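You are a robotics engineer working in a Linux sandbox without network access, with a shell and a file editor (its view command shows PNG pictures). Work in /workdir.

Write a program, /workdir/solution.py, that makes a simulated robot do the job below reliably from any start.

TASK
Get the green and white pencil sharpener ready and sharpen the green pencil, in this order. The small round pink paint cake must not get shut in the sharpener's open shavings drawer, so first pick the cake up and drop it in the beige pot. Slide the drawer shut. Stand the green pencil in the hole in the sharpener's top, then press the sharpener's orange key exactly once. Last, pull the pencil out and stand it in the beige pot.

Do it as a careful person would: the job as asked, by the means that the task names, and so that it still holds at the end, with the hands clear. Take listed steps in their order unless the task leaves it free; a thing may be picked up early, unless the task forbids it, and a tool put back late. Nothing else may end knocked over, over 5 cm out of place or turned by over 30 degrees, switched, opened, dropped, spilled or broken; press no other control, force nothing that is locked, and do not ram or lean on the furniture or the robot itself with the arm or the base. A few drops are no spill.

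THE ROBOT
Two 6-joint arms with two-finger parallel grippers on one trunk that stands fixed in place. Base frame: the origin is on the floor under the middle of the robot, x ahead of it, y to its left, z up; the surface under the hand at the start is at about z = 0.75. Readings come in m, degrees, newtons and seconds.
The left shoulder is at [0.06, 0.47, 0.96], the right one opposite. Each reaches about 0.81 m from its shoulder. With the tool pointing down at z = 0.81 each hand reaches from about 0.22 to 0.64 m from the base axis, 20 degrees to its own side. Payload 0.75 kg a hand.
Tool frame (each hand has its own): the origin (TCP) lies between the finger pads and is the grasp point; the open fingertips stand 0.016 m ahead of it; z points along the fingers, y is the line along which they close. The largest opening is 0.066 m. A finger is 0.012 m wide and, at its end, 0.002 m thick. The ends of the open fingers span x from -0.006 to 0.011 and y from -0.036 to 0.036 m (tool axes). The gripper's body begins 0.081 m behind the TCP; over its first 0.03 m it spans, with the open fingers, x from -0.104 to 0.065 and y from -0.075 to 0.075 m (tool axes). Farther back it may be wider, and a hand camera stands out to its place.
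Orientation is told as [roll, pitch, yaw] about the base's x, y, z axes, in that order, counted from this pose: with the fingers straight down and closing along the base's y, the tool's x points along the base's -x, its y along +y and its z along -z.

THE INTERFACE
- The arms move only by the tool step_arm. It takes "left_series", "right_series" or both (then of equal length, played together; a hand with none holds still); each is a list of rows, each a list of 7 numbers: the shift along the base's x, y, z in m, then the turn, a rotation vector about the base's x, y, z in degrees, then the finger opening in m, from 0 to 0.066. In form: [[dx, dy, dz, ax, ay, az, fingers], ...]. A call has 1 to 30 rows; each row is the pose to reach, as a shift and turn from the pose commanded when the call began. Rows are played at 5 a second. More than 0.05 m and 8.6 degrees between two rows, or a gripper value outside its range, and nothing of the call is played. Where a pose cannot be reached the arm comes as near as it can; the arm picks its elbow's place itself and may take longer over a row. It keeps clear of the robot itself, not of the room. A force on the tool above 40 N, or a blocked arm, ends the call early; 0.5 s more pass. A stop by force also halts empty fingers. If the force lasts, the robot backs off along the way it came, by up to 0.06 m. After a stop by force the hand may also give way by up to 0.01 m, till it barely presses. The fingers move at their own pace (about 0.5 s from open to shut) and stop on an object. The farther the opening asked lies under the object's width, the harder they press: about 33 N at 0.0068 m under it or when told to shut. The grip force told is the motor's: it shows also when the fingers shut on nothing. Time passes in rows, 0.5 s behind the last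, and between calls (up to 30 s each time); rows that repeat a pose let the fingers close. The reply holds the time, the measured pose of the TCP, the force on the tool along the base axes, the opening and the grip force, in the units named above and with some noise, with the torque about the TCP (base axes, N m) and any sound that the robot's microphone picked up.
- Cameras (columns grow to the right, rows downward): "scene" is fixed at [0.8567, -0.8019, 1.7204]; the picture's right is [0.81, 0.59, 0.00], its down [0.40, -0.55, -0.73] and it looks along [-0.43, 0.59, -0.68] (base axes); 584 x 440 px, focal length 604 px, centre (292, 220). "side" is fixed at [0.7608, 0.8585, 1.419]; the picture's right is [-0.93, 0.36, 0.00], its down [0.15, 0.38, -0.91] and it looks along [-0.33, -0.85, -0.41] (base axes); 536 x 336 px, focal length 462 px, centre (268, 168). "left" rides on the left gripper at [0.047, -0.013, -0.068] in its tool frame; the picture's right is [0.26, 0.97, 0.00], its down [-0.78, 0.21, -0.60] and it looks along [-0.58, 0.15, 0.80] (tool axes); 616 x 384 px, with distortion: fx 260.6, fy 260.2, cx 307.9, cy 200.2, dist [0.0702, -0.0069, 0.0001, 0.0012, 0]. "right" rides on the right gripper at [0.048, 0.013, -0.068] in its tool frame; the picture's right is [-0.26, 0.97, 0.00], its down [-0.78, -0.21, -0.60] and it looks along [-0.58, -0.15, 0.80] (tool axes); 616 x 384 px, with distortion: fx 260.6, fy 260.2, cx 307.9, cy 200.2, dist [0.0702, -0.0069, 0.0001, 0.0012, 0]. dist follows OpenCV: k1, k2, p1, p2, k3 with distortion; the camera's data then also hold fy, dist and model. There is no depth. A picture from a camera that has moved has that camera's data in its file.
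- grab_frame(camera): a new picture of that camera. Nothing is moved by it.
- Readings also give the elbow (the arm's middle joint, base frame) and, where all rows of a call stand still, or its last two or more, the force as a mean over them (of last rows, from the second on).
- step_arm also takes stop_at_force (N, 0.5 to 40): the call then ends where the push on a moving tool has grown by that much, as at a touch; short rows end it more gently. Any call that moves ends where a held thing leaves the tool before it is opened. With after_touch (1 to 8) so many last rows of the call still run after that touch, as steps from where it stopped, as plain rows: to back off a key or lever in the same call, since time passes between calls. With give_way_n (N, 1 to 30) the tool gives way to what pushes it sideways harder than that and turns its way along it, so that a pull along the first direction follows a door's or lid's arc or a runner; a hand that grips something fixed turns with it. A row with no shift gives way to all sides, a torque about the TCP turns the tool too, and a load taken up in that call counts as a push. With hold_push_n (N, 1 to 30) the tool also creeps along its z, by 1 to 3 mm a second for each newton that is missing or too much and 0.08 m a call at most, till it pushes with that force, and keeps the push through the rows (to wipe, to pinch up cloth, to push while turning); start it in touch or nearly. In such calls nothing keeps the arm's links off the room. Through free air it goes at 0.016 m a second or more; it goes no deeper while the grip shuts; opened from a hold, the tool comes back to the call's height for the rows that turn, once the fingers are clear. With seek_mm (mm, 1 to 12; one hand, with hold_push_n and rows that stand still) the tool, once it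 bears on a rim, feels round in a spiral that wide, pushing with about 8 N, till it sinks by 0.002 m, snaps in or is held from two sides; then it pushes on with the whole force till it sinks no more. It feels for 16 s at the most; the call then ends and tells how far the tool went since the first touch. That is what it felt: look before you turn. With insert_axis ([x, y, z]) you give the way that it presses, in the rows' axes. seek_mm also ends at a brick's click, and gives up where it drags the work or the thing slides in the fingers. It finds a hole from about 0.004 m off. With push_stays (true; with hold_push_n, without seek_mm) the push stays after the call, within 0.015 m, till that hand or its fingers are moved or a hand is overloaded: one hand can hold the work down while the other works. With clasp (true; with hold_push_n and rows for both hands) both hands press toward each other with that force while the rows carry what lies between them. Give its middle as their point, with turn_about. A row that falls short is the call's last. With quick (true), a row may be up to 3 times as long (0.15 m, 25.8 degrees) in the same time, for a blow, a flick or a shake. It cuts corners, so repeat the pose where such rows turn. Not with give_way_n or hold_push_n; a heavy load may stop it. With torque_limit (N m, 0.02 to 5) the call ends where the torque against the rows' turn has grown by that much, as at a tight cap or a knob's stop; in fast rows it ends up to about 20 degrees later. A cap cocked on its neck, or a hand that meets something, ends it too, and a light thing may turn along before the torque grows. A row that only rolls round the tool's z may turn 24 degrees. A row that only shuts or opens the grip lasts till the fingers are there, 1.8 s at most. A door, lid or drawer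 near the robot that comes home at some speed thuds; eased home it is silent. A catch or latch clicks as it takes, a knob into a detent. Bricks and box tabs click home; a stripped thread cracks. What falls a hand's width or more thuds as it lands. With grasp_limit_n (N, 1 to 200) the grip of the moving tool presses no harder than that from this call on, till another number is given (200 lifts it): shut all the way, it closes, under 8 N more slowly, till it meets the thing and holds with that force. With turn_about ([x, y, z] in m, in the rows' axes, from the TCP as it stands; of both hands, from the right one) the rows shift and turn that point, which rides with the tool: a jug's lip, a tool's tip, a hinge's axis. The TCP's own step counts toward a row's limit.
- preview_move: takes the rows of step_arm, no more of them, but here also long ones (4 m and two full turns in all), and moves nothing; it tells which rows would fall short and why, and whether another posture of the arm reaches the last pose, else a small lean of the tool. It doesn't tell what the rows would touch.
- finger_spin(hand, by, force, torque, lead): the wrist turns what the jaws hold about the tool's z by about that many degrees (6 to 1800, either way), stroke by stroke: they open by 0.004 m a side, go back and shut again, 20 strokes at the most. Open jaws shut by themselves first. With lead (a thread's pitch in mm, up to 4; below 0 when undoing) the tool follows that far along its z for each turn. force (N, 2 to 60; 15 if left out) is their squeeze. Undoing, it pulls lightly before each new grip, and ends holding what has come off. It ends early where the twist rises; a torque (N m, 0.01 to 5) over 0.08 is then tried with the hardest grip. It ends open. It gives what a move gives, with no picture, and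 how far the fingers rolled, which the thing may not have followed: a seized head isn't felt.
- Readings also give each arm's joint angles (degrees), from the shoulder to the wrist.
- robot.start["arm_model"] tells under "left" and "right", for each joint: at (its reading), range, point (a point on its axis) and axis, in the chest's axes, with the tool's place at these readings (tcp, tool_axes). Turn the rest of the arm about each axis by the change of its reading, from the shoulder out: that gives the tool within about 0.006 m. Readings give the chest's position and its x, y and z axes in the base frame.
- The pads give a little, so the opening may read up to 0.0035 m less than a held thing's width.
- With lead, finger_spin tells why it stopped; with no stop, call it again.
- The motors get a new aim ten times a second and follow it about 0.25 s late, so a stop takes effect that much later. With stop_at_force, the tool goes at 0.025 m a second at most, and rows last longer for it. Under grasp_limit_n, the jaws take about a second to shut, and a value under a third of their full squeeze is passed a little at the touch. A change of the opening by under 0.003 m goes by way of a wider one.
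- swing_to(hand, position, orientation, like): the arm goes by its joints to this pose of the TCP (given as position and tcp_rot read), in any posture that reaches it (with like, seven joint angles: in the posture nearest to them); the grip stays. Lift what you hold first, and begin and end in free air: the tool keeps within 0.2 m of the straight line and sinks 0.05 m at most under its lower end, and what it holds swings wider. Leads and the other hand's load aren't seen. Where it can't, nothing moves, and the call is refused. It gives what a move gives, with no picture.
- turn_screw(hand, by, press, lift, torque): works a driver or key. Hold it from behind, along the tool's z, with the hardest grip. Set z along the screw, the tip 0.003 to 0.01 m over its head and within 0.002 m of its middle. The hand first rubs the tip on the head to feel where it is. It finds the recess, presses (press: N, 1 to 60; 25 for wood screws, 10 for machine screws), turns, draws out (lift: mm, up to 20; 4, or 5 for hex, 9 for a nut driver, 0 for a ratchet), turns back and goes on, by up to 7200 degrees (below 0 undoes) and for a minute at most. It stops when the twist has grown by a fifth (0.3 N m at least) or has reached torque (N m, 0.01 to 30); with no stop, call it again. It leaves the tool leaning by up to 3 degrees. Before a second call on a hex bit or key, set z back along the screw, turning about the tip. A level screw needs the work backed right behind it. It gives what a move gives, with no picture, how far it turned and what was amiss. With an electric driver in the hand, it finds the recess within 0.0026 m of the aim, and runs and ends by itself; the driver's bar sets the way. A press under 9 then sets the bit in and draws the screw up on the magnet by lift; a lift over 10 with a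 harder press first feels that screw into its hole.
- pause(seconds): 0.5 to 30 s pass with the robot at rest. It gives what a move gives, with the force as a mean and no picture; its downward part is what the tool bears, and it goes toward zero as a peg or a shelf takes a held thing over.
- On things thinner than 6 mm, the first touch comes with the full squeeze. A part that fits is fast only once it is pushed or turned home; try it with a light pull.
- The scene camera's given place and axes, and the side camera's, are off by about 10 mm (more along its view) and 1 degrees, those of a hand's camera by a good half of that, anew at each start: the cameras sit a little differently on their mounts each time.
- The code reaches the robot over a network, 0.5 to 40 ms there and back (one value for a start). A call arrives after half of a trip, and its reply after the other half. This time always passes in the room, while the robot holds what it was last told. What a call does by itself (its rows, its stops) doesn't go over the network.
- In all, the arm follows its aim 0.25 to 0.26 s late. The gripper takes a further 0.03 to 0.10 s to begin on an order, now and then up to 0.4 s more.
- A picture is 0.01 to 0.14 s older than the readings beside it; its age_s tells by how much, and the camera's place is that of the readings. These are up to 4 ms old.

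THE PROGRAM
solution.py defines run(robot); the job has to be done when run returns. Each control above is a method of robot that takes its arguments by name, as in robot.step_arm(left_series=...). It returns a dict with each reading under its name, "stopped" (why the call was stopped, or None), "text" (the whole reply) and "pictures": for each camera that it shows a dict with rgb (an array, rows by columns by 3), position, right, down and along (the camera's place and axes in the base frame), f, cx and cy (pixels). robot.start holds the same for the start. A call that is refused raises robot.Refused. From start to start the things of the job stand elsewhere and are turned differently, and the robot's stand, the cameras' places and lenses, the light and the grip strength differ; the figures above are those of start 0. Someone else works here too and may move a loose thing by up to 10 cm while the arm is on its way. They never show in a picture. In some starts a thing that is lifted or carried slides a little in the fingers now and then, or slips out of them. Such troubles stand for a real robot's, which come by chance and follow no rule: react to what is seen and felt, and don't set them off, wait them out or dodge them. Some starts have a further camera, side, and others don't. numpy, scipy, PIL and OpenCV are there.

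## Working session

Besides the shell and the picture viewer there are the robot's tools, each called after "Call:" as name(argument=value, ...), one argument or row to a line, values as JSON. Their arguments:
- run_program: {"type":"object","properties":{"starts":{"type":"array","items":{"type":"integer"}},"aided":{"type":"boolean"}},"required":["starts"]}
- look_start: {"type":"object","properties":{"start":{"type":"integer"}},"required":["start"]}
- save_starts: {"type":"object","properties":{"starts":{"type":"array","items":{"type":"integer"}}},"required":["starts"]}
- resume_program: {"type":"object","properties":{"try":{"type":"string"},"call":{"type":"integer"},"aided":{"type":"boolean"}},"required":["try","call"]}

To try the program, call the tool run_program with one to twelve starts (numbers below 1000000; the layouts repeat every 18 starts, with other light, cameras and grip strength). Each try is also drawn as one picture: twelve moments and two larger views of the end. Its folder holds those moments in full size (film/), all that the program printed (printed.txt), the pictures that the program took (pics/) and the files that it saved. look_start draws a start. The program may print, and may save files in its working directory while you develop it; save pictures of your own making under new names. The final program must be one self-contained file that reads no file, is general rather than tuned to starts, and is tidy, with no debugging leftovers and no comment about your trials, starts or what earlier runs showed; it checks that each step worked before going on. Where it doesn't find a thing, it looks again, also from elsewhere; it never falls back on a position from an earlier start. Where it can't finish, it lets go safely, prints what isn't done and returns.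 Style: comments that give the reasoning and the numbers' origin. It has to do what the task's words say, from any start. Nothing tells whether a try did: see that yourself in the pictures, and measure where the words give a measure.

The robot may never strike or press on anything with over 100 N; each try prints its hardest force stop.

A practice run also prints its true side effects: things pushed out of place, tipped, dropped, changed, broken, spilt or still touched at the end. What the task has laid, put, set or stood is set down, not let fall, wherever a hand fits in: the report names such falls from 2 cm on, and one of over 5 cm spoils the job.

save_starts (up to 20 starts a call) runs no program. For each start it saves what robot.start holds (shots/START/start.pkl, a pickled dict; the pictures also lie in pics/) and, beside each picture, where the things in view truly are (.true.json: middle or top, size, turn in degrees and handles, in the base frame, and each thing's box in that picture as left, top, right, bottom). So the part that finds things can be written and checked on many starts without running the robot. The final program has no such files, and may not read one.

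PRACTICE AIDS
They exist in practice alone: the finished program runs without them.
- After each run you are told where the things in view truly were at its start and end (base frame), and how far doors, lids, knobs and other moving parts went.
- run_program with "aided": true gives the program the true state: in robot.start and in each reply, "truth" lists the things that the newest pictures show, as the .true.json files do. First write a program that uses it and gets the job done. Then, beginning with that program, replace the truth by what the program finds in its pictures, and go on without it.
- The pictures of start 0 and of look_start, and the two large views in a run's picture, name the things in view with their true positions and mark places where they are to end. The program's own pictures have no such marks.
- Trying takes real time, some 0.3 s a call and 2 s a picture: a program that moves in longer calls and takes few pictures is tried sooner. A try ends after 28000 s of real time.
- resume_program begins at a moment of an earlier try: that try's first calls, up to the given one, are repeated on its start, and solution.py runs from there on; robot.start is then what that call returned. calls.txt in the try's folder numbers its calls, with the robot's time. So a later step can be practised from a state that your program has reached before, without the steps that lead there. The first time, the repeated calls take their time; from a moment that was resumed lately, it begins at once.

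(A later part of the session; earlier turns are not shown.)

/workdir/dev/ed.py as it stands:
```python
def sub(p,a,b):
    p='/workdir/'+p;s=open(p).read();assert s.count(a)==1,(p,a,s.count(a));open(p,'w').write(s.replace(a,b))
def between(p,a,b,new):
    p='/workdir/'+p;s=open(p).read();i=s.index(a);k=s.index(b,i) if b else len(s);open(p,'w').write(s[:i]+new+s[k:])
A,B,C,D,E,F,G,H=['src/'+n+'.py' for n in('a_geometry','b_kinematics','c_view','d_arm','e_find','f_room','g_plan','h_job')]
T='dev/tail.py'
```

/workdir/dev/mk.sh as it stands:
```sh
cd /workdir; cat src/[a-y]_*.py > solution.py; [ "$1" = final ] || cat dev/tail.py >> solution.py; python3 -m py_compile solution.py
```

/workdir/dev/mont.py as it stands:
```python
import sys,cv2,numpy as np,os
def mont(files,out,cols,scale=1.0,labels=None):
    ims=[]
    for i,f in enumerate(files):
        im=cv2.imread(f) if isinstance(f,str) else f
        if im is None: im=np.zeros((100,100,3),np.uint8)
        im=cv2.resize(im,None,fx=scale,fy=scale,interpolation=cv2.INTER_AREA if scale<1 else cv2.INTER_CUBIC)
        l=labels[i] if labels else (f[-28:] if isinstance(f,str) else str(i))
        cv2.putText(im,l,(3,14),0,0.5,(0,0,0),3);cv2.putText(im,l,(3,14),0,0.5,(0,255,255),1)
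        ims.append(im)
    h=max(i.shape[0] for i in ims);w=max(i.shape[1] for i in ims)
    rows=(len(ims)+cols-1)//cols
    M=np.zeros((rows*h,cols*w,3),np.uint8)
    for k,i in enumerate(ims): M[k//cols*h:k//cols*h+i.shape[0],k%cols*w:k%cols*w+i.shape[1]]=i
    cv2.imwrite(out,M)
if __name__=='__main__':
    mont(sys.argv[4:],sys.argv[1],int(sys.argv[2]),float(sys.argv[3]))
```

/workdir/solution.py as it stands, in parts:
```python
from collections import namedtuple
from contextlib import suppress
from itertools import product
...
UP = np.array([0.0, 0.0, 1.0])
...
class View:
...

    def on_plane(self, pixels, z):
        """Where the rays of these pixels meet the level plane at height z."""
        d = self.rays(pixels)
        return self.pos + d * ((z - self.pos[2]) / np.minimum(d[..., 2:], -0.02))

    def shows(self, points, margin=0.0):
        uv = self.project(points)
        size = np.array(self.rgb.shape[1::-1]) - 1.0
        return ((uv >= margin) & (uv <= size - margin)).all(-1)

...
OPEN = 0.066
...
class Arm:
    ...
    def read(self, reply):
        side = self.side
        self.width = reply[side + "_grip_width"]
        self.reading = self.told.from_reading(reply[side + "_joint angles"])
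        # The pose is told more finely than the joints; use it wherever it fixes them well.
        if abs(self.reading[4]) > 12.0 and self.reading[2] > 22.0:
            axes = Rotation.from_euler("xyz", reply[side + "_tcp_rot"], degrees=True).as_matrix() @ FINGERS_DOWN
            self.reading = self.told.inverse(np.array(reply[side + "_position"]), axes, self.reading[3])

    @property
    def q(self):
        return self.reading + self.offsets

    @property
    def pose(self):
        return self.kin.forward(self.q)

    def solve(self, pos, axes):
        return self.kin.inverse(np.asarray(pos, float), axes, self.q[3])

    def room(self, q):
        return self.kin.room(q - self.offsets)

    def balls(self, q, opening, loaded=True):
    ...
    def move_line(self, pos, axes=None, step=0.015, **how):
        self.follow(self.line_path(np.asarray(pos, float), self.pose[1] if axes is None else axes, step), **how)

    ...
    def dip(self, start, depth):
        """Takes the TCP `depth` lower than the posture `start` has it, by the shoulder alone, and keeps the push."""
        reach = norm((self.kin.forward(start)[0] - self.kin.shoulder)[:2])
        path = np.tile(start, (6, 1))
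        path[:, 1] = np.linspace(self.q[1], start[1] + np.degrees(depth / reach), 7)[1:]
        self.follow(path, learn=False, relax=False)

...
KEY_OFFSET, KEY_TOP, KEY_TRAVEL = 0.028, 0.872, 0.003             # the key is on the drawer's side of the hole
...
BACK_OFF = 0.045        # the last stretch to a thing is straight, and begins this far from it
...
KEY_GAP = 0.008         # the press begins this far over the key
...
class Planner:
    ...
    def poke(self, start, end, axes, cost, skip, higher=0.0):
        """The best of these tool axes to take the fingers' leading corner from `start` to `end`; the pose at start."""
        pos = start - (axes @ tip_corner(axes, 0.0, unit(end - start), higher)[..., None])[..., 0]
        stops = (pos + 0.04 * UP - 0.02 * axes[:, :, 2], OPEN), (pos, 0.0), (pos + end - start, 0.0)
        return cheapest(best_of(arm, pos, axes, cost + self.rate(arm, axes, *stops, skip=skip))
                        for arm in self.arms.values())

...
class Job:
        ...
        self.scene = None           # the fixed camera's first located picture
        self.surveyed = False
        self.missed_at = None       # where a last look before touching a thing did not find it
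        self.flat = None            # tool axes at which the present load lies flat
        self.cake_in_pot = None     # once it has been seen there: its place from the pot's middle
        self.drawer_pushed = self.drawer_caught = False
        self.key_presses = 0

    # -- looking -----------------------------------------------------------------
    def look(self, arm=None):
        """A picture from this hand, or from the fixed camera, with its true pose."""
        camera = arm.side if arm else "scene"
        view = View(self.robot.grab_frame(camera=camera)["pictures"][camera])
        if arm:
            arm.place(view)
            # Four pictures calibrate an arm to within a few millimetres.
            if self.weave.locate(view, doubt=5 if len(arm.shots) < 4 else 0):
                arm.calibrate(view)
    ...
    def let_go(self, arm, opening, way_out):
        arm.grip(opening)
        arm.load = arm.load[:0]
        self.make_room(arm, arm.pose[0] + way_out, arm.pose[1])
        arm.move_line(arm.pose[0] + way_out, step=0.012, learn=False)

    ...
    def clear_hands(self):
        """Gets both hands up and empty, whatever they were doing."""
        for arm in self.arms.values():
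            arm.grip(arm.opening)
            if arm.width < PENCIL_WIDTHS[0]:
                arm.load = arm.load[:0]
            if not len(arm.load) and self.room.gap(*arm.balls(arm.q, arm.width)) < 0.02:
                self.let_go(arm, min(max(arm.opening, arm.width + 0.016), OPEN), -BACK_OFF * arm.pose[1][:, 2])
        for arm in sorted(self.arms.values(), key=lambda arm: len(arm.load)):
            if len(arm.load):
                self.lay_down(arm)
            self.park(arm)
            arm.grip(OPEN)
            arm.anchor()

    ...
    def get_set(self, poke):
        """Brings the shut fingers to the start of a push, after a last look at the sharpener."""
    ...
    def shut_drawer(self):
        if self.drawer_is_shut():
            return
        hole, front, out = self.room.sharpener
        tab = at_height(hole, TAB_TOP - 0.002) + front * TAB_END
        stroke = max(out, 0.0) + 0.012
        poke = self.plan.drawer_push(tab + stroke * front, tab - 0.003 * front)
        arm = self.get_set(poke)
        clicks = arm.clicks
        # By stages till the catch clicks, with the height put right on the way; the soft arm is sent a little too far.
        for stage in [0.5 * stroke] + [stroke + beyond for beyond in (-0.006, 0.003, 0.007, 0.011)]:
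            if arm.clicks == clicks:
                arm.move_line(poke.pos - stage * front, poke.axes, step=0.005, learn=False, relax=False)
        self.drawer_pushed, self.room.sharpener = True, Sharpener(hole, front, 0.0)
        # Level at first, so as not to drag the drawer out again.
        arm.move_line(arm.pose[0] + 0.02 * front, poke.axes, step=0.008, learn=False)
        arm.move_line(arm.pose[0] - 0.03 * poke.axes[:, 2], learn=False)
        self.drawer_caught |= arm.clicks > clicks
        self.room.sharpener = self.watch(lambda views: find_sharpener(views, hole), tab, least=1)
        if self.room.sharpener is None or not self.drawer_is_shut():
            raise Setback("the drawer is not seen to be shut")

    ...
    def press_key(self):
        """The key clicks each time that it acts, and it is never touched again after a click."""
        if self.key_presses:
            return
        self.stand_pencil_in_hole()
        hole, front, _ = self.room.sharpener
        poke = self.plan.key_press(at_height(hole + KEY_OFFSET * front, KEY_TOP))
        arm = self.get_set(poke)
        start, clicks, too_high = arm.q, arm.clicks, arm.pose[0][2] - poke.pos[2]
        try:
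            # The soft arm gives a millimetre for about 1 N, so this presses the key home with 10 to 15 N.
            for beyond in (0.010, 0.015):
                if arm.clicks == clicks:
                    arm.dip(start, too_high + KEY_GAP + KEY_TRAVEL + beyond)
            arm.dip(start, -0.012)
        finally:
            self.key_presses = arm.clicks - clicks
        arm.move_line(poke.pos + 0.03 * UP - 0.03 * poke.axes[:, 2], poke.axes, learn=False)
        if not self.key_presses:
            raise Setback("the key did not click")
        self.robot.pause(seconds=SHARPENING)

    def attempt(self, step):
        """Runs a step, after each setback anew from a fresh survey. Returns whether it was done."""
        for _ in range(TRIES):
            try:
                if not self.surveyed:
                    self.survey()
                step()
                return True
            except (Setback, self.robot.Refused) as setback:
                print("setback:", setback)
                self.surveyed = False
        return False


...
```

```bash
cd /workdir && grep -n on_plane dev/tail.py dev/lib.py; python3 - <<'E'
exec(open('/workdir/dev/ed.py').read())
sub(A,"from collections import namedtuple\n",'''"""Gets the pencil sharpener ready, sharpens the green pencil and stands it in the pot.

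The arms' readings are centimetres off, so each picture is located by the table's woven pattern, and the arms are
calibrated against those pictures. Each step takes a last look before it touches anything, checks its result by
sight or sound, and after a setback begins anew from a fresh survey of the table.
"""
from collections import namedtuple
''')
between(C,"    def on_plane(","    def shows(","")
for p in (C,D):
    s=open(p).read();open(p,'w').write('\n\n'+s.lstrip('\n'))
sub(H,'''                self.let_go(arm, min(max(arm.opening, arm.width + 0.016), OPEN), -BACK_OFF * arm.pose[1][:, 2])
''','''                pinches = arm.width > arm.opening + 0.002       # else, opening could only knock something
                opening = min(arm.width + 0.016, OPEN) if pinches else arm.opening
                self.let_go(arm, opening, -BACK_OFF * arm.pose[1][:, 2])
''')
sub(H,'''    # -- looking -----------------------------------------------------------------
''','''    @property
    def clicks(self):
        """How many clicks have been heard; the drawer's catch and the key make them."""
        return sum(arm.clicks for arm in self.arms.values())

    # -- looking -----------------------------------------------------------------
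''')
sub(H,'''        clicks = arm.clicks
        # By stages''','''        clicks = self.clicks
        # By stages''')
sub(H,'''            if arm.clicks == clicks:
                arm.move_line(poke.pos - stage''','''            if self.clicks == clicks:
                arm.move_line(poke.pos - stage''')
sub(H,"self.drawer_caught |= arm.clicks > clicks","self.drawer_caught |= self.clicks > clicks")
between(H,"        arm = self.get_set(poke)\n        start, clicks","        if not self.key_presses:",'''        clicks = self.clicks
        try:
            arm = self.get_set(poke)
            start, too_high = arm.q, arm.pose[0][2] - poke.pos[2]
            # The soft arm gives a millimetre for about 1 N, so this presses the key home with 10 to 15 N.
            for beyond in (0.010, 0.015):
                if self.clicks == clicks:
                    arm.dip(start, too_high + KEY_GAP + KEY_TRAVEL + beyond)
            arm.dip(start, -0.012)
            arm.move_line(poke.pos + 0.03 * UP - 0.03 * poke.axes[:, 2], poke.axes, learn=False)
        finally:
            self.key_presses = self.clicks - clicks
''')
sub(H,'''            except (Setback, self.robot.Refused) as setback:
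''','''            except (Setback, self.robot.Refused, np.linalg.LinAlgError) as setback:
''')
E
sh dev/mk.sh final; awk 'length>120' solution.py; grep -n -B3 -A1 "^# ------" solution.py | grep -c . ; python3 - <<'E'
import re
s=open('/workdir/solution.py').read().split('\n')
for i,l in enumerate(s):
    if re.match(r'(def |class |# -{20})',l) and i>2 and not s[i-1].startswith('#') and not (s[i-1]=='' and s[i-2]=='' and s[i-3]!=''):print(i,repr(s[i-2]),repr(s[i-1]),l[:40])
E
```

```text
64
18 'from scipy.spatial.transform import Rotation' '' # --------------------------------------
```

```bash
cd /workdir && python3 - <<'E'
exec(open('/workdir/dev/ed.py').read())
sub(A,"import Rotation\n\n","import Rotation\n\n\n")
E
sh dev/mk.sh final; grep -c "open(" solution.py; md5sum solution.py
```

```text
0
6714a1f92cb34b1c87b654ce23b44316  solution.py
```

Call:
run_program(
  starts=[211,232,233,234,235,236,237,238,239,240,241,242],
)

```text
start 211: the program ran to its end; ended at 438 s after 206 calls; force stops 0; side effects: none; picture: runs/037_start211/film.png
truly, at the start (base frame, m): rose paint cake middle [0.47, -0.056, 0.756], turned -167.0 degrees; brush pot middle [0.259, -0.101, 0.8], turned 26.0 degrees; shavings drawer middle [0.54, -0.021, 0.772], slid to 0.0541 (shut 0.0, open 0.055); coloured pencil middle [0.441, 0.023, 0.753], turned 147.0 degrees; sharpener hole top [0.613, -0.02, 0.823], turned -89.0 degrees; sharpener key middle [0.585, -0.02, 0.867], slid to -0.0 (shut 0.0, open 0.003); eraser middle [0.3, 0.05, 0.756], turned -90.0 degrees; ink pad middle [0.449, -0.265, 0.756], turned -90.0 degrees; rubber stamp middle [0.45, -0.36, 0.789], turned -78.0 degrees; ink pad lid middle [0.521, -0.265, 0.753], turned to 180.0 degrees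 (shut 0.0, open 180.0); embosser lever middle [0.649, -0.14, 0.846], turned to -24.0 degrees (shut -24.0, open 1.0); electric pencil sharpener middle [0.613, -0.02, 0.808], turned -89.0 degrees
truly, at the end (base frame, m): rose paint cake middle [0.256, -0.101, 0.762], turned -157.0 degrees; brush pot middle [0.259, -0.101, 0.8], turned 26.0 degrees; shavings drawer middle [0.594, -0.02, 0.772], slid to 0.0 (shut 0.0, open 0.055); coloured pencil middle [0.246, -0.106, 0.826], turned 5.0 degrees; sharpener hole top [0.613, -0.02, 0.823], turned -89.0 degrees; sharpener key middle [0.585, -0.02, 0.867], slid to -0.0 (shut 0.0, open 0.003); rubber stamp middle [0.45, -0.36, 0.789], turned -78.0 degrees; ink pad middle [0.449, -0.265, 0.756], turned -90.0 degrees; dryer switch middle [0.59, -0.45, 0.805], slid to 0.0 (shut 0.0, open 0.01); craft dryer middle [0.555, -0.45, 0.776], turned 180.0 degrees; blank watercolour card middle [0.51, -0.553, 0.75], turned -83.0 degrees; ink pad lid middle [0.521, -0.265, 0.753], turned to 180.0 degrees (shut 0.0, open 180.0)
truly, parts that move: shavings drawer slides from 0 (shut) to 55 (open) mm: 54.1 at the start, -0 to 54.1 on the way, 0 at the end; sharpener key slides from 0 (shut) to 3 (open) mm: -0 at the start, -0 to 3 on the way, -0 at the end; ink pad lid turns from 0 (shut) to 180 (open) degrees: 180 at the start, 180 to 180 on the way, 180 at the end; embosser lever turns from -24 (shut) to 1 (open) degrees: -24 at the start, -24 to -24 on the way, -24 at the end; dryer switch slides from 0 (shut) to 10 (open) mm: 0 at the start, 0 to 0 on the way, 0 at the end
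done

start 232: the program ran to its end; ended at 509 s after 237 calls; force stops 0; side effects: none; picture: runs/037_start232/film.png
truly, at the start (base frame, m): rose paint cake middle [0.467, 0.012, 0.756], turned -27.0 degrees; brush pot middle [0.241, -0.08, 0.8], turned -151.0 degrees; shavings drawer middle [0.54, -0.022, 0.772], slid to 0.054 (shut 0.0, open 0.055); coloured pencil middle [0.369, -0.157, 0.753], turned -103.0 degrees; sharpener hole top [0.614, -0.02, 0.823], turned -89.0 degrees; sharpener key middle [0.586, -0.021, 0.867], slid to -0.0 (shut 0.0, open 0.003); eraser middle [0.3, 0.05, 0.756], turned -90.0 degrees; ink pad middle [0.449, -0.265, 0.756], turned -90.0 degrees; rubber stamp middle [0.45, -0.36, 0.789], turned -78.0 degrees; ink pad lid middle [0.521, -0.265, 0.753], turned to 180.0 degrees (shut 0.0, open 180.0); embosser lever middle [0.649, -0.14, 0.846], turned to -24.0 degrees (shut -24.0, open 1.0); electric pencil sharpener middle [0.614, -0.02, 0.808], turned -89.0 degrees
truly, at the end (base frame, m): rose paint cake middle [0.236, -0.067, 0.762], turned -17.0 degrees; brush pot middle [0.241, -0.08, 0.8], turned -151.0 degrees; shavings drawer middle [0.594, -0.021, 0.772], slid to 0.0 (shut 0.0, open 0.055); coloured pencil middle [0.232, -0.069, 0.826], turned -45.0 degrees; sharpener hole top [0.614, -0.02, 0.823], turned -89.0 degrees; sharpener key middle [0.586, -0.021, 0.867], slid to -0.0 (shut 0.0, open 0.003); rubber stamp middle [0.45, -0.36, 0.789], turned -78.0 degrees; ink pad middle [0.449, -0.265, 0.756], turned -90.0 degrees; dryer switch middle [0.59, -0.45, 0.805], slid to 0.0 (shut 0.0, open 0.01); craft dryer middle [0.555, -0.45, 0.776], turned 180.0 degrees; blank watercolour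 card middle [0.51, -0.553, 0.75], turned -83.0 degrees; ink pad lid middle [0.521, -0.265, 0.753], turned to 180.0 degrees (shut 0.0, open 180.0)
truly, parts that move: shavings drawer slides from 0 (shut) to 55 (open) mm: 54 at the start, -0 to 54 on the way, 0 at the end; sharpener key slides from 0 (shut) to 3 (open) mm: -0 at the start, -0 to 3 on the way, -0 at the end; ink pad lid turns from 0 (shut) to 180 (open) degrees: 180 at the start, 180 to 180 on the way, 180 at the end; embosser lever turns from -24 (shut) to 1 (open) degrees: -24 at the start, -24 to -24 on the way, -24 at the end; dryer switch slides from 0 (shut) to 10 (open) mm: 0 at the start, 0 to 0 on the way, 0 at the end
setback: a thing is no longer where it was
done

start 233: the program ran to its end; ended at 411 s after 205 calls; force stops 0; side effects: none; picture: runs/037_start233/film.png
truly, at the start (base frame, m): rose paint cake middle [0.485, 0.086, 0.756], turned 69.0 degrees; brush pot middle [0.259, -0.208, 0.8], turned -107.0 degrees; shavings drawer middle [0.54, -0.022, 0.772], slid to 0.054 (shut 0.0, open 0.055); coloured pencil middle [0.403, 0.011, 0.753], turned 124.0 degrees; sharpener hole top [0.614, -0.02, 0.823], turned -89.0 degrees; sharpener key middle [0.586, -0.021, 0.867], slid to -0.0 (shut 0.0, open 0.003); eraser middle [0.3, 0.05, 0.756], turned -90.0 degrees; ink pad middle [0.449, -0.265, 0.756], turned -90.0 degrees; electric pencil sharpener middle [0.614, -0.02, 0.808], turned -89.0 degrees; rubber stamp middle [0.45, -0.36, 0.789], turned -78.0 degrees; ink pad lid middle [0.521, -0.265, 0.753], turned to 180.0 degrees (shut 0.0, open 180.0); embosser lever middle [0.649, -0.14, 0.846], turned to -24.0 degrees (shut -24.0, open 1.0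)
truly, at the end (base frame, m): rose paint cake middle [0.257, -0.201, 0.762], turned 39.0 degrees; brush pot middle [0.259, -0.208, 0.8], turned -107.0 degrees; shavings drawer middle [0.594, -0.021, 0.772], slid to 0.0 (shut 0.0, open 0.055); coloured pencil middle [0.26, -0.194, 0.826], turned -90.0 degrees; sharpener hole top [0.614, -0.02, 0.823], turned -89.0 degrees; sharpener key middle [0.586, -0.021, 0.867], slid to -0.0 (shut 0.0, open 0.003); rubber stamp middle [0.45, -0.36, 0.789], turned -78.0 degrees; ink pad middle [0.449, -0.265, 0.756], turned -90.0 degrees; dryer switch middle [0.59, -0.45, 0.805], slid to 0.0 (shut 0.0, open 0.01); craft dryer middle [0.555, -0.45, 0.776], turned 180.0 degrees; blank watercolour card middle [0.51, -0.553, 0.75], turned -83.0 degrees; ink pad lid middle [0.521, -0.265, 0.753], turned to 180.0 degrees (shut 0.0, open 180.0)
truly, parts that move: shavings drawer slides from 0 (shut) to 55 (open) mm: 54 at the start, -0 to 54 on the way, 0 at the end; sharpener key slides from 0 (shut) to 3 (open) mm: -0 at the start, -0 to 3 on the way, -0 at the end; ink pad lid turns from 0 (shut) to 180 (open) degrees: 180 at the start, 180 to 180 on the way, 180 at the end; embosser lever turns from -24 (shut) to 1 (open) degrees: -24 at the start, -24 to -24 on the way, -24 at the end; dryer switch slides from 0 (shut) to 10 (open) mm: 0 at the start, 0 to 0 on the way, 0 at the end
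done

start 234: the program ran to its end; ended at 441 s after 207 calls; force stops 0; side effects: none; picture: runs/037_start234/film.png
truly, at the start (base frame, m): rose paint cake middle [0.511, 0.027, 0.756], turned -112.0 degrees; brush pot middle [0.226, -0.261, 0.8], turned -38.0 degrees; shavings drawer middle [0.54, -0.072, 0.772], slid to 0.054 (shut 0.0, open 0.055); coloured pencil middle [0.388, -0.186, 0.753], turned 16.0 degrees; sharpener hole top [0.614, -0.07, 0.823], turned -89.0 degrees; sharpener key middle [0.586, -0.071, 0.867], slid to -0.0 (shut 0.0, open 0.003); eraser middle [0.3, 0.0, 0.756], turned -90.0 degrees; electric pencil sharpener middle [0.614, -0.07, 0.808], turned -89.0 degrees; ink pad middle [0.449, -0.315, 0.756], turned -90.0 degrees
truly, at the end (base frame, m): rose paint cake middle [0.226, -0.257, 0.762], turned -117.0 degrees; brush pot middle [0.226, -0.261, 0.8], turned -38.0 degrees; shavings drawer middle [0.594, -0.071, 0.772], slid to 0.0 (shut 0.0, open 0.055); coloured pencil middle [0.215, -0.252, 0.826], turned -42.0 degrees; sharpener hole top [0.614, -0.07, 0.823], turned -89.0 degrees; sharpener key middle [0.586, -0.071, 0.867], slid to -0.0 (shut 0.0, open 0.003); rubber stamp middle [0.45, -0.41, 0.789], turned -78.0 degrees; ink pad middle [0.449, -0.315, 0.756], turned -90.0 degrees; dryer switch middle [0.59, -0.5, 0.805], slid to 0.0 (shut 0.0, open 0.01); ink pad lid middle [0.521, -0.315, 0.753], turned to 180.0 degrees (shut 0.0, open 180.0); craft dryer middle [0.555, -0.5, 0.776], turned 180.0 degrees; blank watercolour card middle [0.51, -0.603, 0.75], turned -83.0 degrees
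truly, parts that move: shavings drawer slides from 0 (shut) to 55 (open) mm: 54 at the start, -0 to 54 on the way, 0 at the end; sharpener key slides from 0 (shut) to 3 (open) mm: -0 at the start, -0 to 3 on the way, -0 at the end; dryer switch slides from 0 (shut) to 10 (open) mm: 0 at the start, 0 to 0 on the way, 0 at the end; ink pad lid turns from 0 (shut) to 180 (open) degrees: 180 at the start, 180 to 180 on the way, 180 at the end; embosser lever turns from -24 (shut) to 1 (open) degrees: -24 at the start, -24 to -24 on the way, -24 at the end
done

start 235: the program ran to its end; ended at 468 s after 220 calls; force stops 0; side effects: none; picture: runs/037_start235/film.png
truly, at the start (base frame, m): rose paint cake middle [0.498, 0.012, 0.756], turned 17.0 degrees; brush pot middle [0.294, -0.282, 0.8], turned -107.0 degrees; shavings drawer middle [0.54, -0.072, 0.772], slid to 0.054 (shut 0.0, open 0.055); coloured pencil middle [0.319, -0.138, 0.753], turned -24.0 degrees; sharpener hole top [0.614, -0.07, 0.823], turned -89.0 degrees; sharpener key middle [0.586, -0.071, 0.867], slid to -0.0 (shut 0.0, open 0.003); eraser middle [0.3, 0.0, 0.756], turned -90.0 degrees; electric pencil sharpener middle [0.614, -0.07, 0.808], turned -89.0 degrees; ink pad middle [0.449, -0.315, 0.756], turned -90.0 degrees; rubber stamp middle [0.45, -0.41, 0.789], turned -78.0 degrees; embosser lever middle [0.649, -0.19, 0.846], turned to -24.0 degrees (shut -24.0, open 1.0); ink pad lid middle [0.521, -0.315, 0.753], turned to 180.0 degrees (shut 0.0, open 180.0)
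truly, at the end (base frame, m): rose paint cake middle [0.294, -0.28, 0.762], turned -5.0 degrees; brush pot middle [0.294, -0.282, 0.8], turned -108.0 degrees; shavings drawer middle [0.594, -0.071, 0.772], slid to 0.0 (shut 0.0, open 0.055); coloured pencil middle [0.305, -0.273, 0.826], turned -131.0 degrees; sharpener hole top [0.614, -0.07, 0.823], turned -89.0 degrees; sharpener key middle [0.586, -0.071, 0.867], slid to -0.0 (shut 0.0, open 0.003); rubber stamp middle [0.45, -0.41, 0.789], turned -78.0 degrees; ink pad middle [0.449, -0.315, 0.756], turned -90.0 degrees; dryer switch middle [0.59, -0.5, 0.805], slid to 0.0 (shut 0.0, open 0.01); ink pad lid middle [0.521, -0.315, 0.753], turned to 180.0 degrees (shut 0.0, open 180.0); craft dryer middle [0.555, -0.5, 0.776], turned 180.0 degrees; blank watercolour card middle [0.51, -0.603, 0.75], turned -83.0 degrees
truly, parts that move: shavings drawer slides from 0 (shut) to 55 (open) mm: 54 at the start, -0 to 54 on the way, 0 at the end; sharpener key slides from 0 (shut) to 3 (open) mm: -0 at the start, -0 to 3 on the way, -0 at the end; embosser lever turns from -24 (shut) to 1 (open) degrees: -24 at the start, -24 to -24 on the way, -24 at the end; ink pad lid turns from 0 (shut) to 180 (open) degrees: 180 at the start, 180 to 180 on the way, 180 at the end; dryer switch slides from 0 (shut) to 10 (open) mm: 0 at the start, 0 to 0 on the way, 0 at the end
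done

start 236: the program ran to its end; ended at 423 s after 203 calls; force stops 0; side effects: none; picture: runs/037_start236/film.png
truly, at the start (base frame, m): rose paint cake middle [0.514, 0.015, 0.756], turned 35.0 degrees; brush pot middle [0.306, -0.232, 0.8], turned -80.0 degrees; shavings drawer middle [0.54, -0.072, 0.772], slid to 0.054 (shut 0.0, open 0.055); coloured pencil middle [0.417, 0.001, 0.753], turned 162.0 degrees; sharpener hole top [0.614, -0.07, 0.823], turned -89.0 degrees; sharpener key middle [0.586, -0.071, 0.867], slid to -0.0 (shut 0.0, open 0.003); eraser middle [0.3, 0.0, 0.756], turned -90.0 degrees; electric pencil sharpener middle [0.614, -0.07, 0.808], turned -89.0 degrees; ink pad middle [0.449, -0.315, 0.756], turned -90.0 degrees; rubber stamp middle [0.45, -0.41, 0.789], turned -78.0 degrees; embosser lever middle [0.649, -0.19, 0.846], turned to -24.0 degrees (shut -24.0, open 1.0)
truly, at the end (base frame, m): rose paint cake middle [0.306, -0.239, 0.762], turned 6.0 degrees; brush pot middle [0.306, -0.232, 0.8], turned -80.0 degrees; shavings drawer middle [0.594, -0.071, 0.772], slid to 0.0 (shut 0.0, open 0.055); coloured pencil middle [0.316, -0.242, 0.826], turned 134.0 degrees; sharpener hole top [0.614, -0.07, 0.823], turned -89.0 degrees; sharpener key middle [0.586, -0.071, 0.867], slid to -0.0 (shut 0.0, open 0.003); rubber stamp middle [0.45, -0.41, 0.789], turned -78.0 degrees; ink pad middle [0.449, -0.315, 0.756], turned -90.0 degrees; dryer switch middle [0.59, -0.5, 0.805], slid to 0.0 (shut 0.0, open 0.01); ink pad lid middle [0.521, -0.315, 0.753], turned to 180.0 degrees (shut 0.0, open 180.0); craft dryer middle [0.555, -0.5, 0.776], turned 180.0 degrees; blank watercolour card middle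 [0.51, -0.603, 0.75], turned -83.0 degrees
truly, parts that move: shavings drawer slides from 0 (shut) to 55 (open) mm: 54 at the start, -0 to 54 on the way, 0 at the end; sharpener key slides from 0 (shut) to 3 (open) mm: -0 at the start, -0 to 3 on the way, -0 at the end; embosser lever turns from -24 (shut) to 1 (open) degrees: -24 at the start, -24 to -24 on the way, -24 at the end; dryer switch slides from 0 (shut) to 10 (open) mm: 0 at the start, 0 to 0 on the way, 0 at the end; ink pad lid turns from 0 (shut) to 180 (open) degrees: 180 at the start, 180 to 180 on the way, 180 at the end
done

start 237: the program ran to its end; ended at 406 s after 195 calls; force stops 0; side effects: none; picture: runs/037_start237/film.png
truly, at the start (base frame, m): rose paint cake middle [0.415, -0.048, 0.756], turned 81.0 degrees; brush pot middle [0.242, -0.177, 0.8], turned -153.0 degrees; shavings drawer middle [0.54, -0.072, 0.772], slid to 0.054 (shut 0.0, open 0.055); coloured pencil middle [0.472, -0.063, 0.753], turned 74.0 degrees; sharpener hole top [0.614, -0.07, 0.823], turned -89.0 degrees; sharpener key middle [0.586, -0.071, 0.867], slid to -0.0 (shut 0.0, open 0.003); eraser middle [0.3, 0.0, 0.756], turned -90.0 degrees; ink pad middle [0.449, -0.315, 0.756], turned -90.0 degrees; rubber stamp middle [0.45, -0.41, 0.789], turned -78.0 degrees; embosser lever middle [0.649, -0.19, 0.846], turned to -24.0 degrees (shut -24.0, open 1.0); ink pad lid middle [0.521, -0.315, 0.753], turned to 180.0 degrees (shut 0.0, open 180.0); electric pencil sharpener middle [0.614, -0.07, 0.808], turned -89.0 degrees
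truly, at the end (base frame, m): rose paint cake middle [0.243, -0.175, 0.762], turned 91.0 degrees; brush pot middle [0.242, -0.177, 0.8], turned -153.0 degrees; shavings drawer middle [0.594, -0.071, 0.772], slid to 0.0 (shut 0.0, open 0.055); coloured pencil middle [0.235, -0.165, 0.826], turned -48.0 degrees; sharpener hole top [0.614, -0.07, 0.823], turned -89.0 degrees; sharpener key middle [0.586, -0.071, 0.867], slid to -0.0 (shut 0.0, open 0.003); rubber stamp middle [0.45, -0.41, 0.789], turned -78.0 degrees; ink pad middle [0.449, -0.315, 0.756], turned -90.0 degrees; dryer switch middle [0.59, -0.5, 0.805], slid to 0.0 (shut 0.0, open 0.01); ink pad lid middle [0.521, -0.315, 0.753], turned to 180.0 degrees (shut 0.0, open 180.0); craft dryer middle [0.555, -0.5, 0.776], turned 180.0 degrees; blank watercolour card middle [0.51, -0.603, 0.75], turned -83.0 degrees
truly, parts that move: shavings drawer slides from 0 (shut) to 55 (open) mm: 54 at the start, -0 to 54 on the way, 0 at the end; sharpener key slides from 0 (shut) to 3 (open) mm: -0 at the start, -0 to 3 on the way, -0 at the end; embosser lever turns from -24 (shut) to 1 (open) degrees: -24 at the start, -24 to -24 on the way, -24 at the end; ink pad lid turns from 0 (shut) to 180 (open) degrees: 180 at the start, 180 to 180 on the way, 180 at the end; dryer switch slides from 0 (shut) to 10 (open) mm: 0 at the start, 0 to 0 on the way, 0 at the end
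done

start 238: the program ran to its end; ended at 492 s after 218 calls; force stops 0; side effects: none; picture: runs/037_start238/film.png
truly, at the start (base frame, m): rose paint cake middle [0.495, -0.14, 0.756], turned -86.0 degrees; brush pot middle [0.232, -0.063, 0.8], turned -110.0 degrees; shavings drawer middle [0.54, -0.022, 0.772], slid to 0.054 (shut 0.0, open 0.055); coloured pencil middle [0.449, -0.097, 0.753], turned 78.0 degrees; sharpener hole top [0.614, -0.02, 0.823], turned -89.0 degrees; sharpener key middle [0.586, -0.021, 0.867], slid to -0.0 (shut 0.0, open 0.003); ink pad middle [0.449, -0.265, 0.756], turned -90.0 degrees; rubber stamp middle [0.45, -0.36, 0.789], turned -78.0 degrees; eraser middle [0.3, 0.05, 0.756], turned -90.0 degrees; ink pad lid middle [0.521, -0.265, 0.753], turned to 180.0 degrees (shut 0.0, open 180.0); embosser lever middle [0.649, -0.14, 0.846], turned to -24.0 degrees (shut -24.0, open 1.0); electric pencil sharpener middle [0.614, -0.02, 0.808], turned -89.0 degrees; card embosser middle [0.65, -0.14, 0.775], turned -90.0 degrees; dryer switch middle [0.59, -0.45, 0.805], slid to 0.0 (shut 0.0, open 0.01); craft dryer middle [0.555, -0.45, 0.776], turned 180.0 degrees
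truly, at the end (base frame, m): rose paint cake middle [0.23, -0.059, 0.762], turned -63.0 degrees; brush pot middle [0.232, -0.063, 0.8], turned -110.0 degrees; shavings drawer middle [0.594, -0.021, 0.772], slid to 0.0 (shut 0.0, open 0.055); coloured pencil middle [0.221, -0.055, 0.826], turned -43.0 degrees; sharpener hole top [0.614, -0.02, 0.823], turned -89.0 degrees; sharpener key middle [0.586, -0.021, 0.867], slid to -0.0 (shut 0.0, open 0.003); rubber stamp middle [0.45, -0.36, 0.789], turned -78.0 degrees; ink pad middle [0.449, -0.265, 0.756], turned -90.0 degrees; dryer switch middle [0.59, -0.45, 0.805], slid to 0.0 (shut 0.0, open 0.01); craft dryer middle [0.555, -0.45, 0.776], turned 180.0 degrees; blank watercolour card middle [0.51, -0.553, 0.75], turned -83.0 degrees; ink pad lid middle [0.521, -0.265, 0.753], turned to 180.0 degrees (shut 0.0, open 180.0)
truly, parts that move: shavings drawer slides from 0 (shut) to 55 (open) mm: 54 at the start, 0 to 54 on the way, 0 at the end; sharpener key slides from 0 (shut) to 3 (open) mm: -0 at the start, -0 to 3 on the way, -0 at the end; ink pad lid turns from 0 (shut) to 180 (open) degrees: 180 at the start, 180 to 180 on the way, 180 at the end; embosser lever turns from -24 (shut) to 1 (open) degrees: -24 at the start, -24 to -24 on the way, -24 at the end; dryer switch slides from 0 (shut) to 10 (open) mm: 0 at the start, 0 to 0 on the way, 0 at the end
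setback: a thing is no longer where it was
done

start 239: the program ran to its end; ended at 394 s after 190 calls; force stops 0; side effects: none; picture: runs/037_start239/film.png
truly, at the start (base frame, m): rose paint cake middle [0.462, -0.058, 0.756], turned -90.0 degrees; brush pot middle [0.245, -0.01, 0.8], turned 40.0 degrees; shavings drawer middle [0.54, 0.028, 0.772], slid to 0.054 (shut 0.0, open 0.055); coloured pencil middle [0.419, 0.095, 0.753], turned -146.0 degrees; sharpener hole top [0.614, 0.03, 0.823], turned -89.0 degrees; sharpener key middle [0.586, 0.029, 0.867], slid to -0.0 (shut 0.0, open 0.003); ink pad middle [0.449, -0.215, 0.756], turned -90.0 degrees; rubber stamp middle [0.45, -0.31, 0.789], turned -78.0 degrees; eraser middle [0.3, 0.1, 0.756], turned -90.0 degrees; ink pad lid middle [0.521, -0.215, 0.753], turned to 180.0 degrees (shut 0.0, open 180.0); embosser lever middle [0.649, -0.09, 0.846], turned to -24.0 degrees (shut -24.0, open 1.0); electric pencil sharpener middle [0.614, 0.03, 0.808], turned -89.0 degrees; card embosser middle [0.65, -0.09, 0.775], turned -90.0 degrees; dryer switch middle [0.59, -0.4, 0.805], slid to 0.0 (shut 0.0, open 0.01); craft dryer middle [0.555, -0.4, 0.776], turned 180.0 degrees
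truly, at the end (base frame, m): rose paint cake middle [0.258, -0.006, 0.762], turned -73.0 degrees; brush pot middle [0.245, -0.01, 0.8], turned 40.0 degrees; shavings drawer middle [0.594, 0.029, 0.772], slid to 0.0 (shut 0.0, open 0.055); coloured pencil middle [0.255, -0.02, 0.826], turned 131.0 degrees; sharpener hole top [0.614, 0.03, 0.823], turned -89.0 degrees; sharpener key middle [0.586, 0.029, 0.867], slid to -0.0 (shut 0.0, open 0.003); rubber stamp middle [0.45, -0.31, 0.789], turned -78.0 degrees; dryer switch middle [0.59, -0.4, 0.805], slid to 0.0 (shut 0.0, open 0.01); blank watercolour card middle [0.51, -0.503, 0.75], turned -83.0 degrees; craft dryer middle [0.555, -0.4, 0.776], turned 180.0 degrees; ink pad middle [0.449, -0.215, 0.756], turned -90.0 degrees
truly, parts that move: shavings drawer slides from 0 (shut) to 55 (open) mm: 54 at the start, 0 to 54 on the way, 0 at the end; sharpener key slides from 0 (shut) to 3 (open) mm: -0 at the start, -0 to 3 on the way, -0 at the end; ink pad lid turns from 0 (shut) to 180 (open) degrees: 180 at the start, 180 to 180 on the way, 180 at the end; embosser lever turns from -24 (shut) to 1 (open) degrees: -24 at the start, -24 to -24 on the way, -24 at the end; dryer switch slides from 0 (shut) to 10 (open) mm: 0 at the start, 0 to 0 on the way, 0 at the end
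done

start 240: the program ran to its end; ended at 442 s after 203 calls; force stops 0; side effects: none; picture: runs/037_start240/film.png
truly, at the start (base frame, m): rose paint cake middle [0.394, -0.01, 0.756], turned 64.0 degrees; brush pot middle [0.321, -0.244, 0.8], turned -52.0 degrees; shavings drawer middle [0.54, 0.028, 0.772], slid to 0.054 (shut 0.0, open 0.055); coloured pencil middle [0.398, 0.099, 0.753], turned 145.0 degrees; sharpener hole top [0.614, 0.03, 0.823], turned -89.0 degrees; sharpener key middle [0.586, 0.029, 0.867], slid to -0.0 (shut 0.0, open 0.003); eraser middle [0.3, 0.1, 0.756], turned -90.0 degrees; ink pad middle [0.449, -0.215, 0.756], turned -90.0 degrees; rubber stamp middle [0.45, -0.31, 0.789], turned -78.0 degrees; electric pencil sharpener middle [0.614, 0.03, 0.808], turned -89.0 degrees; ink pad lid middle [0.521, -0.215, 0.753], turned to 180.0 degrees (shut 0.0, open 180.0); embosser lever middle [0.649, -0.09, 0.846], turned to -24.0 degrees (shut -24.0, open 1.0)
truly, at the end (base frame, m): rose paint cake middle [0.324, -0.254, 0.762], turned 54.0 degrees; brush pot middle [0.321, -0.244, 0.8], turned -52.0 degrees; shavings drawer middle [0.594, 0.029, 0.772], slid to 0.0 (shut 0.0, open 0.055); coloured pencil middle [0.335, -0.245, 0.826], turned 176.0 degrees; sharpener hole top [0.614, 0.03, 0.823], turned -89.0 degrees; sharpener key middle [0.586, 0.029, 0.867], slid to -0.0 (shut 0.0, open 0.003); rubber stamp middle [0.45, -0.31, 0.789], turned -78.0 degrees; dryer switch middle [0.59, -0.4, 0.805], slid to 0.0 (shut 0.0, open 0.01); blank watercolour card middle [0.51, -0.503, 0.75], turned -83.0 degrees; craft dryer middle [0.555, -0.4, 0.776], turned 180.0 degrees; ink pad middle [0.449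, -0.215, 0.756], turned -90.0 degrees; blank watercolour card middle [0.498, -0.625, 0.75], turned -93.0 degrees
truly, parts that move: shavings drawer slides from 0 (shut) to 55 (open) mm: 54 at the start, -0 to 54 on the way, 0 at the end; sharpener key slides from 0 (shut) to 3 (open) mm: -0 at the start, -0 to 3 on the way, -0 at the end; ink pad lid turns from 0 (shut) to 180 (open) degrees: 180 at the start, 180 to 180 on the way, 180 at the end; embosser lever turns from -24 (shut) to 1 (open) degrees: -24 at the start, -24 to -24 on the way, -24 at the end; dryer switch slides from 0 (shut) to 10 (open) mm: 0 at the start, 0 to 0 on the way, 0 at the end
done

start 241: the program ran to its end; ended at 517 s after 241 calls; force stops 0; side effects: none; picture: runs/037_start241/film.png
truly, at the start (base frame, m): rose paint cake middle [0.49, -0.04, 0.756], turned 34.0 degrees; brush pot middle [0.31, -0.118, 0.8], turned -111.0 degrees; shavings drawer middle [0.54, 0.028, 0.772], slid to 0.054 (shut 0.0, open 0.055); coloured pencil middle [0.372, 0.052, 0.753], turned 71.0 degrees; sharpener hole top [0.614, 0.03, 0.823], turned -89.0 degrees; sharpener key middle [0.586, 0.029, 0.867], slid to -0.0 (shut 0.0, open 0.003); eraser middle [0.3, 0.1, 0.756], turned -90.0 degrees; ink pad middle [0.449, -0.215, 0.756], turned -90.0 degrees; rubber stamp middle [0.45, -0.31, 0.789], turned -78.0 degrees; ink pad lid middle [0.521, -0.215, 0.753], turned to 180.0 degrees (shut 0.0, open 180.0); embosser lever middle [0.649, -0.09, 0.846], turned to -24.0 degrees (shut -24.0, open 1.0); electric pencil sharpener middle [0.614, 0.03, 0.808], turned -89.0 degrees; dryer switch middle [0.59, -0.4, 0.805], slid to 0.0 (shut 0.0, open 0.01)
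truly, at the end (base frame, m): rose paint cake middle [0.316, -0.107, 0.762], turned 21.0 degrees; brush pot middle [0.31, -0.118, 0.8], turned -111.0 degrees; shavings drawer middle [0.594, 0.029, 0.772], slid to 0.0 (shut 0.0, open 0.055); coloured pencil middle [0.32, -0.108, 0.826], turned -134.0 degrees; sharpener key middle [0.586, 0.029, 0.867], slid to -0.0 (shut 0.0, open 0.003); rubber stamp middle [0.45, -0.31, 0.789], turned -78.0 degrees; dryer switch middle [0.59, -0.4, 0.805], slid to 0.0 (shut 0.0, open 0.01); blank watercolour card middle [0.51, -0.503, 0.75], turned -83.0 degrees; craft dryer middle [0.555, -0.4, 0.776], turned 180.0 degrees; ink pad middle [0.449, -0.215, 0.756], turned -90.0 degrees
truly, parts that move: shavings drawer slides from 0 (shut) to 55 (open) mm: 54 at the start, -0 to 54 on the way, 0 at the end; sharpener key slides from 0 (shut) to 3 (open) mm: -0 at the start, -0 to 3 on the way, -0 at the end; ink pad lid turns from 0 (shut) to 180 (open) degrees: 180 at the start, 180 to 180 on the way, 180 at the end; embosser lever turns from -24 (shut) to 1 (open) degrees: -24 at the start, -24 to -24 on the way, -24 at the end; dryer switch slides from 0 (shut) to 10 (open) mm: 0 at the start, 0 to 0 on the way, 0 at the end
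setback: a thing is no longer where it was
done

start 242: the program ran to its end; ended at 426 s after 199 calls; force stops 0; side effects: none; picture: runs/037_start242/film.png
truly, at the start (base frame, m): rose paint cake middle [0.407, -0.004, 0.756], turned -52.0 degrees; brush pot middle [0.317, -0.134, 0.8], turned 64.0 degrees; shavings drawer middle [0.54, -0.072, 0.772], slid to 0.054 (shut 0.0, open 0.055); coloured pencil middle [0.423, -0.223, 0.753], turned -175.0 degrees; sharpener hole top [0.614, -0.07, 0.823], turned -89.0 degrees; sharpener key middle [0.586, -0.071, 0.867], slid to -0.0 (shut 0.0, open 0.003); eraser middle [0.3, 0.0, 0.756], turned -90.0 degrees; electric pencil sharpener middle [0.614, -0.07, 0.808], turned -89.0 degrees; ink pad middle [0.449, -0.315, 0.756], turned -90.0 degrees; rubber stamp middle [0.45, -0.41, 0.789], turned -78.0 degrees; embosser lever middle [0.649, -0.19, 0.846], turned to -24.0 degrees (shut -24.0, open 1.0); ink pad lid middle [0.521, -0.315, 0.753], turned to 180.0 degrees (shut 0.0, open 180.0)
truly, at the end (base frame, m): rose paint cake middle [0.33, -0.129, 0.762], turned -52.0 degrees; brush pot middle [0.317, -0.134, 0.8], turned 64.0 degrees; shavings drawer middle [0.594, -0.071, 0.772], slid to 0.0 (shut 0.0, open 0.055); coloured pencil middle [0.316, -0.12, 0.826], turned -88.0 degrees; sharpener hole top [0.614, -0.07, 0.823], turned -89.0 degrees; sharpener key middle [0.586, -0.071, 0.867], slid to -0.0 (shut 0.0, open 0.003); rubber stamp middle [0.45, -0.41, 0.789], turned -78.0 degrees; ink pad middle [0.449, -0.315, 0.756], turned -90.0 degrees; dryer switch middle [0.59, -0.5, 0.805], slid to 0.0 (shut 0.0, open 0.01); ink pad lid middle [0.521, -0.315, 0.753],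 turned to 180.0 degrees (shut 0.0, open 180.0); craft dryer middle [0.555, -0.5, 0.776], turned 180.0 degrees; blank watercolour card middle [0.51, -0.603, 0.75], turned -83.0 degrees
truly, parts that move: shavings drawer slides from 0 (shut) to 55 (open) mm: 54 at the start, -0 to 54 on the way, 0 at the end; sharpener key slides from 0 (shut) to 3 (open) mm: -0 at the start, -0 to 3 on the way, -0 at the end; embosser lever turns from -24 (shut) to 1 (open) degrees: -24 at the start, -24 to -24 on the way, -24 at the end; ink pad lid turns from 0 (shut) to 180 (open) degrees: 180 at the start, 180 to 180 on the way, 180 at the end; dryer switch slides from 0 (shut) to 10 (open) mm: 0 at the start, 0 to 0 on the way, 0 at the end
done
```

```bash
cd /workdir && ls runs/037_start232 | head; sed -n 1,3p runs/037_start232/calls.txt | cut -c1-200; for d in runs/037_*; do echo $d $(grep -o -i "click\|thud" $d/calls.txt | sort | uniq -c | tr '\n' ' '); done; ls runs/037_start232/pics | grep scene.png; cat runs/037_start232/printed.txt
```

```text
calls.txt
film
film.png
pics
printed.txt
solution.py
1 1.0 s step_arm
2 1.9 s step_arm
3 2.9 s swing_to
runs/037_start211
runs/037_start232
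runs/037_start233
runs/037_start234
runs/037_start235
runs/037_start236
runs/037_start237
runs/037_start238
runs/037_start239
runs/037_start240
runs/037_start241
runs/037_start242
000_scene.png
013_scene.png
061_scene.png
110_scene.png
123_scene.png
138_scene.png
164_scene.png
177_scene.png
188_scene.png
197_scene.png
214_scene.png
236_scene.png
247_scene.png
261_scene.png
setback: a thing is no longer where it was
done
```

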